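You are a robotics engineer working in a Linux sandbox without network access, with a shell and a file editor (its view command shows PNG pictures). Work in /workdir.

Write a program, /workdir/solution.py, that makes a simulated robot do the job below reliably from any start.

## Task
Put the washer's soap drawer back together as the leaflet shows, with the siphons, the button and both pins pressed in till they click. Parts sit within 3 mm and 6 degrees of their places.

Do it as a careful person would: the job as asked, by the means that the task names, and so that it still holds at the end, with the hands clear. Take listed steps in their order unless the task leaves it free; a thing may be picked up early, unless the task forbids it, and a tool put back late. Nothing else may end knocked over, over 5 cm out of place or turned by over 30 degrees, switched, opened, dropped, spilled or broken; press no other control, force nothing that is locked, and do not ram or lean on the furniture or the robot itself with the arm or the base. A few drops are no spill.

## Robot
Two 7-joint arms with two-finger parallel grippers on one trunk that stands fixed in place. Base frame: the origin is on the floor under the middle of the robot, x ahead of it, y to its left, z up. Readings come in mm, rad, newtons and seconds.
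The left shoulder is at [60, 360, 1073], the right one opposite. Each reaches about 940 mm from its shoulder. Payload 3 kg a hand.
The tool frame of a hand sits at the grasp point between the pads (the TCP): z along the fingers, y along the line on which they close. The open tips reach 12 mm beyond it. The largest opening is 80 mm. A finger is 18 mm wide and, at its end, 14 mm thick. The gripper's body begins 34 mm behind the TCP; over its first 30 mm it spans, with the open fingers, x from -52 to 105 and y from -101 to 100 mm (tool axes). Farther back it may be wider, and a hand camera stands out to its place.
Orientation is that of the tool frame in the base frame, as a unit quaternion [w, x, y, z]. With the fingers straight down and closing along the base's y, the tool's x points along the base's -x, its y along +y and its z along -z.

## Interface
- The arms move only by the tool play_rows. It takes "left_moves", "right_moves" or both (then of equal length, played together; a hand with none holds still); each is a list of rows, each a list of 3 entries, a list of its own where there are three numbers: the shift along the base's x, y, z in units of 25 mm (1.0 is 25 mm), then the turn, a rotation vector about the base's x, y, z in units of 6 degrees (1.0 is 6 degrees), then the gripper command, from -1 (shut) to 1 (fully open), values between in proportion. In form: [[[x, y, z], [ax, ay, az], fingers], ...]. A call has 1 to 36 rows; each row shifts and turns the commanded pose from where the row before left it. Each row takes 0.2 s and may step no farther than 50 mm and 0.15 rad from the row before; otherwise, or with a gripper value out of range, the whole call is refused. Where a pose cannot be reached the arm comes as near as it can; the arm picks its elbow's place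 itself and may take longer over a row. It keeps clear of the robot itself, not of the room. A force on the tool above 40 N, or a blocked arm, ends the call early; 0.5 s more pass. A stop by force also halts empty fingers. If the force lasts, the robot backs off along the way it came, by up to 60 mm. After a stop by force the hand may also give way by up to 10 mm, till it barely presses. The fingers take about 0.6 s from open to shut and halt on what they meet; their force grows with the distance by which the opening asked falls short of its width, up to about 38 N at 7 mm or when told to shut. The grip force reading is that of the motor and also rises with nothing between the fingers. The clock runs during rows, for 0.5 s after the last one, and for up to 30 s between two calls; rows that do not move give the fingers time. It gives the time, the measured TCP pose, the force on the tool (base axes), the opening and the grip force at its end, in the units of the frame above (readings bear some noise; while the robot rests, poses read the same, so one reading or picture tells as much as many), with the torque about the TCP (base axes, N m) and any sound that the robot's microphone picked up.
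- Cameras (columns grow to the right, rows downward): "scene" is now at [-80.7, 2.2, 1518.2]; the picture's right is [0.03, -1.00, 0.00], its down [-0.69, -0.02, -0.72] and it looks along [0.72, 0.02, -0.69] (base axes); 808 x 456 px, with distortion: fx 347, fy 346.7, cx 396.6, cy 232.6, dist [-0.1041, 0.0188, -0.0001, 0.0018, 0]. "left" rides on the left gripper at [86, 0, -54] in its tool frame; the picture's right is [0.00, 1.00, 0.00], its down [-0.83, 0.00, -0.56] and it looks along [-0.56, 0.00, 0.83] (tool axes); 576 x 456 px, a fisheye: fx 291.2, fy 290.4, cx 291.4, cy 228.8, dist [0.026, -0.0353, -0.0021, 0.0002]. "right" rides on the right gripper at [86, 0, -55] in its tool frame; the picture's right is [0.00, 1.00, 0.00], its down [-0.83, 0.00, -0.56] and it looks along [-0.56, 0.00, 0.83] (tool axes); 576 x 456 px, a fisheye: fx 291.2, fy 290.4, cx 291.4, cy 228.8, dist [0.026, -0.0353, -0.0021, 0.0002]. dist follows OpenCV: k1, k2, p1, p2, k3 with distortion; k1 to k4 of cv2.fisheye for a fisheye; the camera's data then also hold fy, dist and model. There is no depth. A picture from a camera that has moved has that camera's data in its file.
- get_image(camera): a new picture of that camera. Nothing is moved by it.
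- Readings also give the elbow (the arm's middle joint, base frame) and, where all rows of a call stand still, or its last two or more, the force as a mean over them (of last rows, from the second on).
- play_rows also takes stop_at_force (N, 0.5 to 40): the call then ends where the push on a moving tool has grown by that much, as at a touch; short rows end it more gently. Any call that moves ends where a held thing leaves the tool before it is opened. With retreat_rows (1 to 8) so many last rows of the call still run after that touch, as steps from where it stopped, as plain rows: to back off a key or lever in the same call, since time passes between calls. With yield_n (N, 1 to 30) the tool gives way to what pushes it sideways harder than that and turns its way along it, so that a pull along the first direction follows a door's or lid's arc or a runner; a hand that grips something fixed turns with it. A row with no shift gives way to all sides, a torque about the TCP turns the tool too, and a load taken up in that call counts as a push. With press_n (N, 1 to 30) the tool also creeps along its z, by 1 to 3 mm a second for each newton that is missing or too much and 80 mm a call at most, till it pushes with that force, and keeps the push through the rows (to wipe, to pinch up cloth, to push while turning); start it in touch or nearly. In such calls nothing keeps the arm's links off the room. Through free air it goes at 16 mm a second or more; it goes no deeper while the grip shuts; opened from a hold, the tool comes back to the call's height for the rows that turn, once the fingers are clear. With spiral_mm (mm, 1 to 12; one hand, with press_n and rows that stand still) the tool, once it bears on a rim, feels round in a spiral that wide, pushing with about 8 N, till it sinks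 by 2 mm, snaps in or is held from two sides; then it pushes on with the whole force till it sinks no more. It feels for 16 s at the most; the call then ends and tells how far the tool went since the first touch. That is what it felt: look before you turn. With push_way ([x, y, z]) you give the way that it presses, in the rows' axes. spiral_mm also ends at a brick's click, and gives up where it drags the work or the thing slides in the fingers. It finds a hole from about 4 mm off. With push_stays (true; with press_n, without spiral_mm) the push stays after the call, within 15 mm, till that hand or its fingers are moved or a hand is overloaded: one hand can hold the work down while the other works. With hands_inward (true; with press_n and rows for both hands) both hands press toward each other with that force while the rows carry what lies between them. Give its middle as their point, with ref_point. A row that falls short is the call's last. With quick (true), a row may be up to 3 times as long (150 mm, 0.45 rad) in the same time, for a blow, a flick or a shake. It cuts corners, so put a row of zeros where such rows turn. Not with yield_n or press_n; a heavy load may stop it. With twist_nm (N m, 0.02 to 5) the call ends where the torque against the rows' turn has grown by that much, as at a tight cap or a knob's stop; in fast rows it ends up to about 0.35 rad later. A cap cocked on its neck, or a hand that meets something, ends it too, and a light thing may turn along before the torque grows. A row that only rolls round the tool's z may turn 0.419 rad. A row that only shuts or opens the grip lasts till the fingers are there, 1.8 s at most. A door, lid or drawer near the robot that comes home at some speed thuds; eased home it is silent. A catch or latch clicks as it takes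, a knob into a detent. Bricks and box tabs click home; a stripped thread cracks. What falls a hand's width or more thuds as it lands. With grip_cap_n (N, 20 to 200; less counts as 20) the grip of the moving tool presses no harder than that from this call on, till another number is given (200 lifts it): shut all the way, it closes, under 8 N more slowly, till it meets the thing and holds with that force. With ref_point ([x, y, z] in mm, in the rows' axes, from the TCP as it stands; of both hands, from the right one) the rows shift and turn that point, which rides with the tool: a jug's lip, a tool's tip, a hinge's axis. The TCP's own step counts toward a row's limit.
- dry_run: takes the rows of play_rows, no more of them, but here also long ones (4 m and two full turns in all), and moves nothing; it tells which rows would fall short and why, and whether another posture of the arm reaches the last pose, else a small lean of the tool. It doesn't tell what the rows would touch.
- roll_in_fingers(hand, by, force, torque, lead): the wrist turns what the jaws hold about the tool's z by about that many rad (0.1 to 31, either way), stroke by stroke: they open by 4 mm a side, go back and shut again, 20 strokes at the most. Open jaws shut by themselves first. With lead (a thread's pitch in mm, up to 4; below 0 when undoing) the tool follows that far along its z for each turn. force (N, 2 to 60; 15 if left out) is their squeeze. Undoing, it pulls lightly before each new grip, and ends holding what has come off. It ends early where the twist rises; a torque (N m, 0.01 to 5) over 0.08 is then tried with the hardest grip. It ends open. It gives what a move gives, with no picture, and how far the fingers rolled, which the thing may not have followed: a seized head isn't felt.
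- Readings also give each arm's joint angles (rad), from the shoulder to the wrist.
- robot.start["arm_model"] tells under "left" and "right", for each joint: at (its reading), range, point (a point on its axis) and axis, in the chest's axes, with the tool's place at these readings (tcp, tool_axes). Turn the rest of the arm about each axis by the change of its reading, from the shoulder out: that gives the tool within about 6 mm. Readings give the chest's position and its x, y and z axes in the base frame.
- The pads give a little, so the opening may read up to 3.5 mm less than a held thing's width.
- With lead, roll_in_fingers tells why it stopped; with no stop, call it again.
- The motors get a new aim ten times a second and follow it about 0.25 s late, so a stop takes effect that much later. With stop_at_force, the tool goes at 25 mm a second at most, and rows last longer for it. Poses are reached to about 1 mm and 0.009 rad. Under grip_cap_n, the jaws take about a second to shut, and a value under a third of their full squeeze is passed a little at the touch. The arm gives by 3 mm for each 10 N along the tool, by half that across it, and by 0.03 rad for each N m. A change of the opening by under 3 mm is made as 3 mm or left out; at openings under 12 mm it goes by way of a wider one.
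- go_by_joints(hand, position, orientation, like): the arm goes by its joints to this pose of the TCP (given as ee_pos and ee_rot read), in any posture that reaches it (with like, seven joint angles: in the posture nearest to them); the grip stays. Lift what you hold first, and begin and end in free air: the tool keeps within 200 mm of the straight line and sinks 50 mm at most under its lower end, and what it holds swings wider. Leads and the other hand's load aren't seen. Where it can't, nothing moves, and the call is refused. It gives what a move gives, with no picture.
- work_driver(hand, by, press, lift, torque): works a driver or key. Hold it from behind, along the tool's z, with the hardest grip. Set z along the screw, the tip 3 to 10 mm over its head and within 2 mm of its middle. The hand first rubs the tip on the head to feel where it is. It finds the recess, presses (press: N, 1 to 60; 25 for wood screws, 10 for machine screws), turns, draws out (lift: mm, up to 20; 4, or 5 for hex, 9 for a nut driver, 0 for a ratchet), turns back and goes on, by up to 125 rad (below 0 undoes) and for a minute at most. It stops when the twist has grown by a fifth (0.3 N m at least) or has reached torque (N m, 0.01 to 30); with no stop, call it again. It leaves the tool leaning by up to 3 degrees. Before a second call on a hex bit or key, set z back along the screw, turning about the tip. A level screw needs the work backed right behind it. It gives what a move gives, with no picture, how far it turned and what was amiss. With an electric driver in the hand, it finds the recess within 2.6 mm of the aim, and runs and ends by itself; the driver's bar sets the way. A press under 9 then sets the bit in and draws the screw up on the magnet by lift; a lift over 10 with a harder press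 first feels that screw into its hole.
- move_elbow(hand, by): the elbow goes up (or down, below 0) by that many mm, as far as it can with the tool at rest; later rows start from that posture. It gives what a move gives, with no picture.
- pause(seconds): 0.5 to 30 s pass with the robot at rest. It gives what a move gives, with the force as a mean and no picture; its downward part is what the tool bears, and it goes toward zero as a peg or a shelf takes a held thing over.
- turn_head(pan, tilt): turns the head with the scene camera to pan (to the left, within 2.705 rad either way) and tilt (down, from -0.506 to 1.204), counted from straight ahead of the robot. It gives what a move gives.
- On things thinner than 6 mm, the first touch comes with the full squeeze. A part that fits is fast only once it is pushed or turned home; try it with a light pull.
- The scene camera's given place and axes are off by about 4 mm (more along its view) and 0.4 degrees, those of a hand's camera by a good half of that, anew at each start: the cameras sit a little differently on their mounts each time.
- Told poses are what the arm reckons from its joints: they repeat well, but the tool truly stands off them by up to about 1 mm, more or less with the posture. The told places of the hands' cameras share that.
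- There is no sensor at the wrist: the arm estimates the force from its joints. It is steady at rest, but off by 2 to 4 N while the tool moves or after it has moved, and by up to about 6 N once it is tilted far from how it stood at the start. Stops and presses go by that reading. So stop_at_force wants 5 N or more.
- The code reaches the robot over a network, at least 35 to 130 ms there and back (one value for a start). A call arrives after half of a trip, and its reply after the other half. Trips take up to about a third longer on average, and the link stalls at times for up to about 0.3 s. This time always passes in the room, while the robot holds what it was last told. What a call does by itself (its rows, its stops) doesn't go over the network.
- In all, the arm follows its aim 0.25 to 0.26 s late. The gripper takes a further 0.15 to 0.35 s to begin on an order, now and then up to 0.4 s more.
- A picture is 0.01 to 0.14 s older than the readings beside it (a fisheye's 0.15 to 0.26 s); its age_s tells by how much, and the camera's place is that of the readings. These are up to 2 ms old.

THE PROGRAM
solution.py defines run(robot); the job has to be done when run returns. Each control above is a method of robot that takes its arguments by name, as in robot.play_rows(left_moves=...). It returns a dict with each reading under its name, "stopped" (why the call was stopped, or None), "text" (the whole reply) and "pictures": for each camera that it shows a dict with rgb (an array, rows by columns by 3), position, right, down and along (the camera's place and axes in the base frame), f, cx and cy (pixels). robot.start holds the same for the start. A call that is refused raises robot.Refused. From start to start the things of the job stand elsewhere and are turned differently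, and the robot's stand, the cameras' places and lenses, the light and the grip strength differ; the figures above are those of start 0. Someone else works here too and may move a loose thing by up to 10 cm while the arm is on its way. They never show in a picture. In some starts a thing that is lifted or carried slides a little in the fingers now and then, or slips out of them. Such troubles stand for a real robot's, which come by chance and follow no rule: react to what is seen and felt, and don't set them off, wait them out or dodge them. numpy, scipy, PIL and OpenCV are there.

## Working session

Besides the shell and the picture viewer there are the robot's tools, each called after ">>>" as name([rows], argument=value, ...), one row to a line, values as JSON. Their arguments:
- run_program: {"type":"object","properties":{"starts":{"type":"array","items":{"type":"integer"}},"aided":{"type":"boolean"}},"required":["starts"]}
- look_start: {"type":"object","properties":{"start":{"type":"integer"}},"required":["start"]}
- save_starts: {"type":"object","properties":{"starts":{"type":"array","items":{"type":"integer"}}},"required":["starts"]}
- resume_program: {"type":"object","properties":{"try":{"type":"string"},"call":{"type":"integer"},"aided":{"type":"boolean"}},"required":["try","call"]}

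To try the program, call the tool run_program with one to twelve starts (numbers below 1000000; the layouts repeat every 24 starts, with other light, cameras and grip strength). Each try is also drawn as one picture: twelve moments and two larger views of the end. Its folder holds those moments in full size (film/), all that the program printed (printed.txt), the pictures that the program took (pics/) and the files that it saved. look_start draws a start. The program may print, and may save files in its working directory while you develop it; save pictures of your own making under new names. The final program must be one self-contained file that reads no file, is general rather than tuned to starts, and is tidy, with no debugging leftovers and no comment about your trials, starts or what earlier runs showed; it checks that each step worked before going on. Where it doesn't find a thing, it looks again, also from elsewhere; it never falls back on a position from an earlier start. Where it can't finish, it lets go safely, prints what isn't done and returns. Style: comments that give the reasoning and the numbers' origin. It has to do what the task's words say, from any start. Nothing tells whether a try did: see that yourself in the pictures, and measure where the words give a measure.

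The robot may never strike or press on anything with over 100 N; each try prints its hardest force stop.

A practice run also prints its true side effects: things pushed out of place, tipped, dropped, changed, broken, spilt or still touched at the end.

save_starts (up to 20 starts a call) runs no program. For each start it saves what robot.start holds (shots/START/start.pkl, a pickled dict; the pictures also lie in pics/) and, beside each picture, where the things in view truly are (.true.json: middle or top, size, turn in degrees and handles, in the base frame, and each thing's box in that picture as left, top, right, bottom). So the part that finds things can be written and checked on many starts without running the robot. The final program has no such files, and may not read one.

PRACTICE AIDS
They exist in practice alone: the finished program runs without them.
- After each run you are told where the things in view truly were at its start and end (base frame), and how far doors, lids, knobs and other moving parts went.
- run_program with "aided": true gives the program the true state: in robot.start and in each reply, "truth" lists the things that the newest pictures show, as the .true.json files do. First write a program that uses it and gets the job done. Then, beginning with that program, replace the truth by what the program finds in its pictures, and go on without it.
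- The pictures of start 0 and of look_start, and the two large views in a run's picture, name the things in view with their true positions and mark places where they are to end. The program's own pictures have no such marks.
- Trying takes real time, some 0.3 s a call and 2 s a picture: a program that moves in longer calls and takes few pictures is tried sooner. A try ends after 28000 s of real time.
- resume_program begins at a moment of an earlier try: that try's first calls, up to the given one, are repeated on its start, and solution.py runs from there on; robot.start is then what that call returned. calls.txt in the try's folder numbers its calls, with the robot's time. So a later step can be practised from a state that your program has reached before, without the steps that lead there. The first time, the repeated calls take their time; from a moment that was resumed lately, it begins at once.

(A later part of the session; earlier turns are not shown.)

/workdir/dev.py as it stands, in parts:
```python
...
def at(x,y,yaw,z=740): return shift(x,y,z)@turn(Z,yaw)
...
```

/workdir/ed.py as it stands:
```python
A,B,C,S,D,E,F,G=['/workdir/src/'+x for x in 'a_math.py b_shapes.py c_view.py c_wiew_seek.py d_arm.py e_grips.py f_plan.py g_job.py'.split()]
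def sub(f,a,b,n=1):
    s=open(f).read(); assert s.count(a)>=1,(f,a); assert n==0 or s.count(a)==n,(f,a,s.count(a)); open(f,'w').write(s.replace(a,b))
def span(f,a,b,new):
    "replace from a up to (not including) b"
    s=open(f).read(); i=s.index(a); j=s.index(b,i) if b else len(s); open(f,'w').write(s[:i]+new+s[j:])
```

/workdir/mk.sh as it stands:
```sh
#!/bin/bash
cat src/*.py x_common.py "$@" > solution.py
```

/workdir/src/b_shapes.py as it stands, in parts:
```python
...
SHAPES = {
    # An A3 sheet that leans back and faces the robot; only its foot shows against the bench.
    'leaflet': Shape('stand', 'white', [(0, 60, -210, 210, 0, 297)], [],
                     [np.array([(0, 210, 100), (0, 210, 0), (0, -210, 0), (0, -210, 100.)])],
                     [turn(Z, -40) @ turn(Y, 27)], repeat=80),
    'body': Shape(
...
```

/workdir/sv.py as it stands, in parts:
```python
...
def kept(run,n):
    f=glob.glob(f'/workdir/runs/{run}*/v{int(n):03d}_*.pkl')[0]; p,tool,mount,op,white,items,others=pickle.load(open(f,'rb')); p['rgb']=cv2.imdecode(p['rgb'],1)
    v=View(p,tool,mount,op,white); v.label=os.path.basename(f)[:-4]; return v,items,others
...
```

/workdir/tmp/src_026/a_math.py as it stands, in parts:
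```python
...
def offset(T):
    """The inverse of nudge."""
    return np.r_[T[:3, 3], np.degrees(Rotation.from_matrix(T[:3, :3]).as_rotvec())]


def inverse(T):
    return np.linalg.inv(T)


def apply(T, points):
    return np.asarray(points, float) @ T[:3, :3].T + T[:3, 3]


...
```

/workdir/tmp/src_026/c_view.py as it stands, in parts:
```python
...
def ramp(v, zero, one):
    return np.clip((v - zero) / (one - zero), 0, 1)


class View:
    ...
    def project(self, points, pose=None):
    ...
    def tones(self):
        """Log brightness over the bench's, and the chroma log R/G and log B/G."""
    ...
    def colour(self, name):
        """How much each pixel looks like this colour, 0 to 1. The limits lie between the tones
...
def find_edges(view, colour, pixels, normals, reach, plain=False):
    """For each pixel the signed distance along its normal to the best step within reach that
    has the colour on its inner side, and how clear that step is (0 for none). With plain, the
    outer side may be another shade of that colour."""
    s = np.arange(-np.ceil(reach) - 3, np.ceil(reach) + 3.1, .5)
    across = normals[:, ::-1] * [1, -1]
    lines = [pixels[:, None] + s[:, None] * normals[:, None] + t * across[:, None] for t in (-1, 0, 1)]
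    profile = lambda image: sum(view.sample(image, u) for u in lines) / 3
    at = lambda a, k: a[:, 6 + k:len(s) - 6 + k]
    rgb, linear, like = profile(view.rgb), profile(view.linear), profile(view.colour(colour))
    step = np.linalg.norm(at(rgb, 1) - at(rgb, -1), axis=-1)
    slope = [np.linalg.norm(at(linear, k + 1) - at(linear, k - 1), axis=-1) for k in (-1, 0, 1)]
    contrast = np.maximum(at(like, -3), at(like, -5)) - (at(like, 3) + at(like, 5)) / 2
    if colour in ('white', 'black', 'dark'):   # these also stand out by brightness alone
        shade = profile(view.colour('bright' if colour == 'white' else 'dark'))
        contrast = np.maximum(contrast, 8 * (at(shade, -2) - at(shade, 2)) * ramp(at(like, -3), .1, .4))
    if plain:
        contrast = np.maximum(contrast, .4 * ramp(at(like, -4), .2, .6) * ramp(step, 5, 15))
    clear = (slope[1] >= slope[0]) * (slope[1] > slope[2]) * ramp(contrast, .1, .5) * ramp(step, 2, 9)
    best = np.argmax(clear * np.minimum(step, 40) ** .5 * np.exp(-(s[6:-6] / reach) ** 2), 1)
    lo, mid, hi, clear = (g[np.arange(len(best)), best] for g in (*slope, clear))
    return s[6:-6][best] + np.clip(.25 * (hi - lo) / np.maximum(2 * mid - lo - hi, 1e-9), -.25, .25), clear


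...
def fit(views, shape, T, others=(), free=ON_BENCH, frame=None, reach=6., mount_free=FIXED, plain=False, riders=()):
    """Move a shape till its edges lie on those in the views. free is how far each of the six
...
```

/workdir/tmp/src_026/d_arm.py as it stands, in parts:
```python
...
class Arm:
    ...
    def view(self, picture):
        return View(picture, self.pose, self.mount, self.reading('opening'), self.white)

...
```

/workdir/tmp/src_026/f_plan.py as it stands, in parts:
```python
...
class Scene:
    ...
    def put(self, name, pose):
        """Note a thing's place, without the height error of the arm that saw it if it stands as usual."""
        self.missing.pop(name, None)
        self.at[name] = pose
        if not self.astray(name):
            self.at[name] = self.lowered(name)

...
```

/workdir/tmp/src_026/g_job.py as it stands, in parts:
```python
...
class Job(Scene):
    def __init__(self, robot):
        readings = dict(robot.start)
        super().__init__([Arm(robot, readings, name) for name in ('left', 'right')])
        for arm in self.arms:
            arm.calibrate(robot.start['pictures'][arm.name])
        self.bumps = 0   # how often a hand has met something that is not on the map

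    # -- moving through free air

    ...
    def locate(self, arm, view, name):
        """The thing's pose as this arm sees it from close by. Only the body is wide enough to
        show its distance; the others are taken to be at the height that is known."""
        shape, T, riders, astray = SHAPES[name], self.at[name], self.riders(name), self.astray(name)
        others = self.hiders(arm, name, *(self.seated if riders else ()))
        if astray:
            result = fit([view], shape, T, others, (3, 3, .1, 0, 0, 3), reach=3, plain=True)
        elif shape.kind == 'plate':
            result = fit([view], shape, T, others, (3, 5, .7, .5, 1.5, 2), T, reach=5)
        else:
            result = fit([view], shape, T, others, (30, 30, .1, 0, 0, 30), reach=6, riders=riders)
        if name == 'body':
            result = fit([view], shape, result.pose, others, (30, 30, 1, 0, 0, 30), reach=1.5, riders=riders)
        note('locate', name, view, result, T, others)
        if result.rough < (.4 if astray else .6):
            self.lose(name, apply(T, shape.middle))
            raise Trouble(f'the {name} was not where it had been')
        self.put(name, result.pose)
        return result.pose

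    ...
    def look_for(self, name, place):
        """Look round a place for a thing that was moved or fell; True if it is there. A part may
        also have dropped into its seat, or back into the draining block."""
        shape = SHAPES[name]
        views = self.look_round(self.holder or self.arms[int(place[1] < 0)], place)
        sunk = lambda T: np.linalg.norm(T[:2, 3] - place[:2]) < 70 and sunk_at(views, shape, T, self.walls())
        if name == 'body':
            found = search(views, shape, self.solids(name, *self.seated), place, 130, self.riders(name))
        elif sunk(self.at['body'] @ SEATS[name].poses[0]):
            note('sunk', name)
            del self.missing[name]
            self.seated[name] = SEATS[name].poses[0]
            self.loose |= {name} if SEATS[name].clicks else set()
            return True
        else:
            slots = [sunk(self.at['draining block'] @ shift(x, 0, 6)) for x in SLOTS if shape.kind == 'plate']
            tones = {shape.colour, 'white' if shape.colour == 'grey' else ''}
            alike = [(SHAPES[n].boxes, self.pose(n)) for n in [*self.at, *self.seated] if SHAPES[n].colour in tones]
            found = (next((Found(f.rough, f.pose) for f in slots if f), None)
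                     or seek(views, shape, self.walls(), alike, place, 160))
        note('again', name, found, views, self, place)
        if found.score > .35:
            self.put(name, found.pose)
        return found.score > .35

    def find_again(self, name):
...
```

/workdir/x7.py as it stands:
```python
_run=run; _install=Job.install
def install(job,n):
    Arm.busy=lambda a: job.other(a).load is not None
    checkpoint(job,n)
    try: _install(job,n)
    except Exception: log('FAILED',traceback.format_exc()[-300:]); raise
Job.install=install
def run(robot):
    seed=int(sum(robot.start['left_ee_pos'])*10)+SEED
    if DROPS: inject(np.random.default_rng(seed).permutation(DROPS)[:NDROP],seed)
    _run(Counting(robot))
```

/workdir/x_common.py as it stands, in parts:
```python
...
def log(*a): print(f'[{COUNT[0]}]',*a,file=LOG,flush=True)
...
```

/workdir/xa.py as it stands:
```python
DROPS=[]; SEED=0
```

```bash
cd /workdir && cat sv.py | head -30; python sv.py 027_start53 2 2 17 22; sed -n 8,40p runs/027_start48/log.txt | cut -c1-200
```

```text
from dev import *
# sv.py run scale cols n1 n2 ... : draw kept views
def kept(run,n):
    f=glob.glob(f'/workdir/runs/{run}*/v{int(n):03d}_*.pkl')[0]; p,tool,mount,op,white,items,others=pickle.load(open(f,'rb')); p['rgb']=cv2.imdecode(p['rgb'],1)
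    v=View(p,tool,mount,op,white); v.label=os.path.basename(f)[:-4]; return v,items,others
if __name__=='__main__':
    ims=[]
    for n in sys.argv[4:]:
        run,n=n.split(':') if ':' in n else (sys.argv[1],n)
        v,items,others=kept(run,n.rstrip('rc')); ims.append(draw(v,[] if n[-1]=='r' else [(SHAPES[a],b) for a,b,c in items],float(sys.argv[2]),others,label=v.label,crop=n[-1]=='c'))
    tile(ims,int(sys.argv[3]),'tmp/a.png')
[37] locate body v004 0.94 0.95/465 [-0.7 -0.1 -0.7  0.   0.  -0. ]
[42] grasp body 58.0 58
[45] load body v005 0.84/484 [-0.4  0.   0.4 -0.2  0.3  0.3] 58.0
[49] locate body v006 0.94 0.94/471 [-1.2  0.6 -0.5  0.   0.  -0.3]
[49] == checkpoint divider
[52] locate divider v007 0.93 0.93/92 [ 1.4 -1.  -0.2  0.  -1.   0. ]
[57] grasp divider 43.2 44.0
[59]    >> stopped in row 26 (left hand): the held thing left the tool; the commanded pose is now the measured one
[61] TROUBLE the divider slipped out of the fingers
[63] travel right 930 1.8 0.3 [-0.   0.8  0.8  1.5 -0.6  1.1 -2.8]
[70] AGAIN divider v008 0.68 [631.9 -23.  776. ] tilt 174 in body [ 56.5 -58.5  36. ] true []
[70] way divider right pinch w3 o15 lean-15 [ 0.  -7.9 -1.6] [-0.  -0.3  1. ]
[72] locate divider v012 0.99 0.99/88 [ 0.2 -0.4  0.  -0.   0.   0. ]
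[77]    >> stopped in row 1 (right hand): the force on the tool passed its limit at 40 N (the readings are from after the stop); the commanded pose is now the measured one
[77] grasp divider 2.0 3.0000000000000044
[79] travel right 881 1.6 0.2 [-0.7  0.9  0.9  1.9  1.1  1.   0.7]
[80] load divider v013 0.93/196 [ 0.5  0.2  0.7 -0.3  0.2 -0.3] 2.0
[83] load divider v014 0.92/339 [ 1.3  0.8 -0.1 -0.5 -0.2 -0.3] 58.0
[85] meet [0.2 0.5 0.3 0.4 0.2 0.2]
[86] grasp divider 43.2 44.0
[92] locate body v015 0.96 0.96/295 [ 0.   0.2 -0.3  0.   0.  -0.4]
[92] load divider v016 0.95/148 [-0.8 -0.   0.2 -0.3 -0.3 -0.4] 43.2
[94] locate body v017 0.96 0.97/301 [ 0.   0.3 -0.1  0.   0.  -0. ]
[94] load divider v018 0.94/147 [-0.8 -0.   0.2 -0.3 -0.3 -0.3] 43.2
[96] down [ 0.7 -0.6 53.5  0.  -0.3  0.1] F [-1.   0.  -0.3] 43.2
[99] down [ 0.1  0.5 -0.1  0.  -0.3  0.1] F [-0.1  0.8  1.6] 43.2
[102] SEATED divider true []
[102] == checkpoint gate
[104] locate gate v019 0.99 0.99/90 [ 0.9 -0.4 -0.7  0.  -0.8  0.1]
[109] grasp gate 31.1 32.0
[112] locate body v020 0.96 0.96/241 [-0.4  0.5  0.2  0.   0.   0. ]
[112] load gate v021 0.96/147 [-0.7 -0.  -0.1  0.1  0.5 -0.2] 31.1
[114] locate body v022 0.95 0.97/260 [-0.2 -0.2  0.1  0.   0.   0. ]
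```

View /workdir/tmp/a.png

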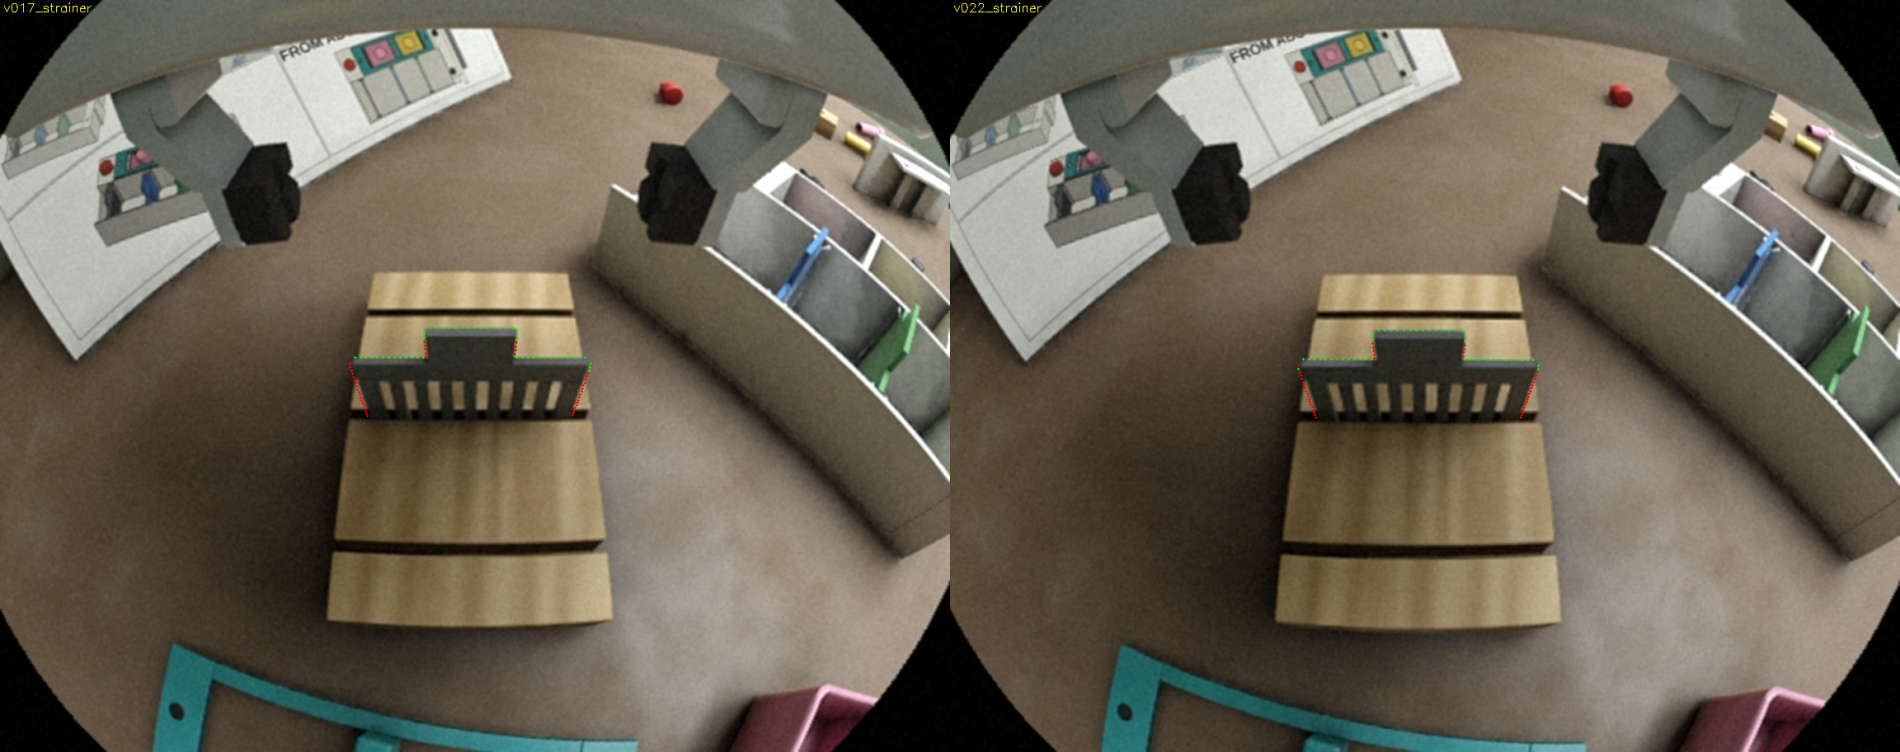

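```bash
cd /workdir && cat > t40.py <<'EOF'
from sv import *
v,items,others=kept('027_start53',17); n,T,_=items[0]
L,a,b=v.tones(); print(v.white)
for p in [(0,0,57),(0,33,40),(0,-33,40),(0,20,46),(0,35,30),(0,45,30),(0,-45,30),(0,20,60)]:
    u=v.project(apply(T,p)).round().astype(int); s=np.s_[u[1]-1:u[1]+2,u[0]-1:u[0]+2]
    print(p,v.rgb[s].mean((0,1)),*[f'{m[s].mean():.2f}' for m in (L,a,b,a-b,np.hypot(a,b),v.colour('grey'),v.colour('dark'))])
# all strainer locate shares in all runs
import re
for f in sorted(glob.glob('runs/02*/log.txt')):
    r=re.findall(r'locate strainer v(\d+) (\S+) (\S+)/',open(f).read())
    if r: print(f[5:16],r[0][0],r[0][2],end='; ')
EOF
python t40.py
```

```text
[-0.04  0.05  4.94]
(0, 0, 57) [44.91 43.37 36.36] -1.04 0.07 -0.21 0.28 0.22 0.04 0.58
(0, 33, 40) [49.69 44.71 35.55] -1.01 0.14 -0.26 0.40 0.29 0.00 0.57
(0, -33, 40) [39.45 40.87 34.87] -1.11 0.01 -0.19 0.20 0.20 0.62 0.61
(0, 20, 46) [50.34 48.34 40.54] -0.94 0.08 -0.21 0.29 0.23 0.13 0.54
(0, 35, 30) [56.52 51.4  39.49] -0.89 0.13 -0.29 0.42 0.32 0.00 0.52
(0, 45, 30) [126.3  113.86 100.66] -0.09 0.14 -0.17 0.31 0.22 0.00 0.17
(0, -45, 30) [45.69 37.43 28.47] -1.15 0.22 -0.29 0.52 0.37 0.00 0.63
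(0, 20, 60) [195.34 175.2  136.18] 0.29 0.15 -0.29 0.44 0.33 0.00 0.01
022_start32 031 0.98; 022_start38 082 1.00; 024_start25 017 0.99; 024_start26 014 0.99; 024_start28 014 0.99; 024_start30 009 1.00; 025_start26 014 0.99; 025_start28 014 0.99; 025_start30 009 1.00; 025_start34 014 0.64; 025_start36 017 1.00; 026_start36 017 1.00; 026_start37 019 1.00; 026_start39 019 0.87; 026_start40 014 0.82; 026_start41 019 0.61; 027_start48 024 0.98; 027_start49 019 1.00; 027_start50 014 0.99; 027_start51 014 0.99; 027_start52 014 1.00; 027_start53 017 0.54; 
```

```bash
cd /workdir && grep -h -B1 "was not where it had been" runs/02[1-7]*/log.txt | grep locate | awk '{ $1=""; print}' | sed 's/\[.*//' | awk '{n=$2; for(i=3;i<=NF;i++) if ($i ~ /\//) r=$i; print n, r}' | sort | uniq -c | awk '{printf "%s %s x%s; ", $2,$3,$1}'; echo; python - <<'EOF'
import glob,re,collections,numpy as np
d=collections.defaultdict(list)
for f in glob.glob('/workdir/runs/02[1-7]*/log.txt'):
    L=open(f).read().split('\n')
    for a,b in zip(L,L[1:]):
        m=re.match(r'\[\d+\] locate (.*) v(\d+) (\S+) (\S+)/(\d+)',a)
        if m and 'not where' not in b: d[m[1]].append((float(m[4]),f[14:25]+':'+m[2]))
for k,v in d.items(): v.sort(); print(k,len(v),v[:4],'median',v[len(v)//2][0])
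EOF
```

```text
bleach 0.00/272 x1; bleach 0.00/278 x1; bleach 0.00/279 x2; body 0.38/841 x1; body 0.38/846 x2; body 0.38/853 x1; body 0.39/844 x1; body 0.39/845 x1; body 0.39/853 x1; body 0.39/855 x1; body 0.39/859 x1; body 0.40/855 x1; first 0.00/57 x1; first 0.00/59 x1; line  x1; second 0.38/56 x1; second 0.41/54 x1; second 0.47/58 x1; second 0.48/58 x1; second 0.49/59 x1; second 0.54/54 x1; second 0.56/59 x1; softener 0.00/107 x1; softener 0.06/220 x1; softener 0.09/217 x1; strainer 0.50/91 x1; strainer 0.51/90 x1; strainer 0.51/92 x1; strainer 0.52/90 x1; strainer 0.52/91 x3; strainer 0.52/92 x1; strainer 0.53/90 x2; strainer 0.53/91 x1; strainer 0.54/92 x1; 
body 508 [(0.6, '022_start38:112'), (0.61, '022_start38:315'), (0.68, '022_start38:313'), (0.71, '022_start38:302')] median 0.94
divider 26 [(0.92, '025_start26:004'), (0.93, '027_start48:007'), (0.94, '022_start32:008'), (0.97, '024_start26:004')] median 0.99
gate 25 [(0.89, '022_start32:025'), (0.97, '024_start26:009'), (0.97, '025_start26:009'), (0.97, '027_start53:012')] median 1.0
strainer 25 [(0.5, '022_start38:097'), (0.61, '026_start41:019'), (0.63, '025_start34:019'), (0.64, '025_start34:014')] median 0.99
bleach cup 31 [(0.63, '022_start32:129'), (0.87, '026_start40:019'), (0.9, '026_start41:024'), (0.9, '026_start41:029')] median 0.96
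softener cup 33 [(0.41, '022_start32:155'), (0.43, '022_start32:180'), (0.56, '022_start32:145'), (0.61, '022_start32:170')] median 0.85
bleach siphon 35 [(0.86, '025_start34:046'), (0.93, '026_start40:046'), (0.94, '022_start32:185'), (0.94, '026_start40:045')] median 0.98
softener siphon 46 [(0.86, '025_start26:047'), (0.92, '025_start36:080'), (0.92, '025_start36:085'), (0.92, '025_start36:090')] median 0.97
cover 48 [(0.72, '025_start26:054'), (0.79, '022_start38:312'), (0.81, '027_start50:051'), (0.82, '022_start32:284')] median 0.9
button 37 [(0.67, '025_start34:066'), (0.69, '026_start39:077'), (0.79, '024_start25:053'), (0.82, '027_start49:057')] median 0.93
front 59 [(0.42, '026_start40:103'), (0.48, '024_start28:101'), (0.49, '025_start26:086'), (0.57, '026_start40:113')] median 0.92
first pin 25 [(0.52, '025_start34:110'), (0.72, '025_start30:072'), (0.72, '027_start50:068'), (0.73, '025_start34:115')] median 0.89
second pin 22 [(0.65, '022_start38:337'), (0.66, '025_start30:079'), (0.68, '027_start48:085'), (0.7, '027_start50:075')] median 0.8
```

```bash
cd /workdir && cat > t41.py <<'EOF'
from sv import *
import re
out={}
for f in sorted(glob.glob('runs/02[4-7]*/log.txt')):
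    run=f[5:16]; txt=open(f).read()
    for k in re.findall(r'locate strainer v(\d+)',txt)[:1]:
        v,items,others=kept(run,k); T=items[0][2]; r=fit([v],SHAPES['strainer'],T,others,(3,5,.7,.5,1.5,2),T,reach=5)
        print(run,k,f'{r.share:.2f} {r.rough:.2f}',offset(inverse(items[0][1])@r.pose).round(1),end=' | ')
    for k in re.findall(r'load strainer v(\d+)',txt)[:1]:
        v,items,others=kept(run,k); T=items[0][2]; r=fit([v],SHAPES['strainer'],T,(),(.5,0,3,.3,2,.3),v.tool,reach=4,plain=True)
        print(k,f'{r.share:.2f}',offset(inverse(items[0][1])@r.pose).round(1),end='')
    print()
EOF
python - <<'EOF'
from ed import *
sub(C,"""    step = np.linalg.norm(at(rgb, 1) - at(rgb, -1), axis=-1)
""","""    if colour == 'grey':   # in the light thrown back by wood it has the bench's hue, but is far darker
        like = np.maximum(like, ramp(profile(view.colour('dark')), .4, .55))
    step = np.linalg.norm(at(rgb, 1) - at(rgb, -1), axis=-1)
""")
sub(G,"""        self.bumps = 0   # how often a hand has met something that is not on the map
""","""        self.bumps = 0         # how often a hand has met something that is not on the map
        self.confirmed = None  # the thing that was just seen from all sides
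""")
sub(G,"""        show its distance; the others are taken to be at the height that is known.\"\"\"""",
"""        show its distance; the others are taken to be at the height that is known. Most of the
        outline is found on a thing that is there, a tenth at most where it is gone.\"\"\"""")
sub(G,"""        if result.rough < (.4 if astray else .6):
""","""        enough, self.confirmed = .25 if self.confirmed == name else .4 if astray else .6, None
        if result.rough < enough:
""")
sub(G,"""            self.put(name, found.pose)
        return found.score > .35""","""            self.put(name, found.pose)
            self.confirmed = name
        return found.score > .35""")
EOF
python t41.py
```

```text
024_start25 017 0.96 0.96 [-0.1  0.  -0.   0.   0.1  0. ] | 019 0.56 [-0.  -0.2  0.1 -0.2 -0.1 -0. ]
024_start26 014 0.94 0.95 [-0.1 -0.   0.  -0.   0.1 -0. ] | 
024_start28 014 0.95 0.95 [-0.1 -0.  -0.  -0.   0.1 -0. ] | 016 0.98 [-0. -0.  0. -0.  0. -0.]
024_start30 009 0.98 0.98 [ 0. -0. -0. -0.  0. -0.] | 011 0.85 [ 0.  0.  0.  0. -0. -0.]
025_start26 014 0.95 0.97 [ 0.1  0.  -0.   0.  -0.1  0. ] | 020 0.79 [ 0.1 -0.   0.   0.5 -0.1 -1.6]
025_start28 014 0.94 0.95 [-0.  -0.1 -0.  -0.1  0.  -0. ] | 016 0.98 [ 0. -0. -0. -0.  0.  0.]
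025_start30 009 0.97 0.97 [-0.1 -0.  -0.  -0.   0.1 -0. ] | 011 0.92 [-0.  0.  0.  0.  0.  0.]
025_start34 014 0.92 0.92 [-0.3 -0.2 -0.2 -0.1  0.2  0.1] | 021 0.95 [-0.  0.  0.  0.  0.  0.]
025_start36 017 1.00 1.00 [-0. -0. -0. -0.  0. -0.] | 019 0.99 [-0. -0.  0. -0.  0. -0.]
026_start36 017 0.98 1.00 [ 0.  0.  0.  0. -0.  0.] | 019 0.98 [ 0.  0. -0. -0. -0.  0.]
026_start37 019 0.87 0.88 [-0.2 -0.1  0.1 -0.1  0.1 -0. ] | 021 0.95 [ 0.  0. -0.  0. -0.  0.]
026_start39 019 0.91 0.91 [-0.1 -0.   0.1  0.   0.1 -0. ] | 021 0.95 [-0. -0. -0. -0. -0.  0.]
026_start40 014 0.70 0.71 [-0.4 -0.2  0.2 -0.1  0.2 -0.1] | 016 0.97 [ 0. -0. -0. -0.  0. -0.]
026_start41 019 0.93 0.93 [-0.4 -0.1 -0.3 -0.   0.2  0.1] | 021 0.96 [ 0.  0.  0.  0.  0. -0.]
027_start48 024 0.91 0.91 [-0.  -0.1  0.1 -0.1 -0.1 -0. ] | 026 0.97 [ 0.4  0.3 -0.7  0.3  0.5  0.2]
027_start49 019 0.95 0.95 [-0.2 -0.  -0.  -0.   0.2 -0. ] | 021 0.93 [-0. -0.  0. -0.  0.  0.]
027_start50 014 0.97 0.98 [-0. -0. -0. -0.  0. -0.] | 016 0.96 [-0.  0. -0.  0.  0.  0.]
027_start51 014 0.99 0.99 [-0.  -0.  -0.  -0.   0.1 -0. ] | 016 0.95 [ 0.  0. -0.  0. -0.  0.]
027_start52 014 0.91 0.91 [-0.1 -0.1  0.1 -0.1 -0.  -0. ] | 016 0.97 [ 0.  0.  0.  0. -0. -0.]
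027_start53 017 0.88 0.88 [-1.1  0.  -0.7 -0.   0.5  0.1] | 
```

```bash
cd /workdir && ./mk.sh xa.py x7.py && python -c "import ast;ast.parse(open('solution.py').read())" && rm -rf tmp/src_027 && cp -r src tmp/src_027
```

```text
(no output)
```

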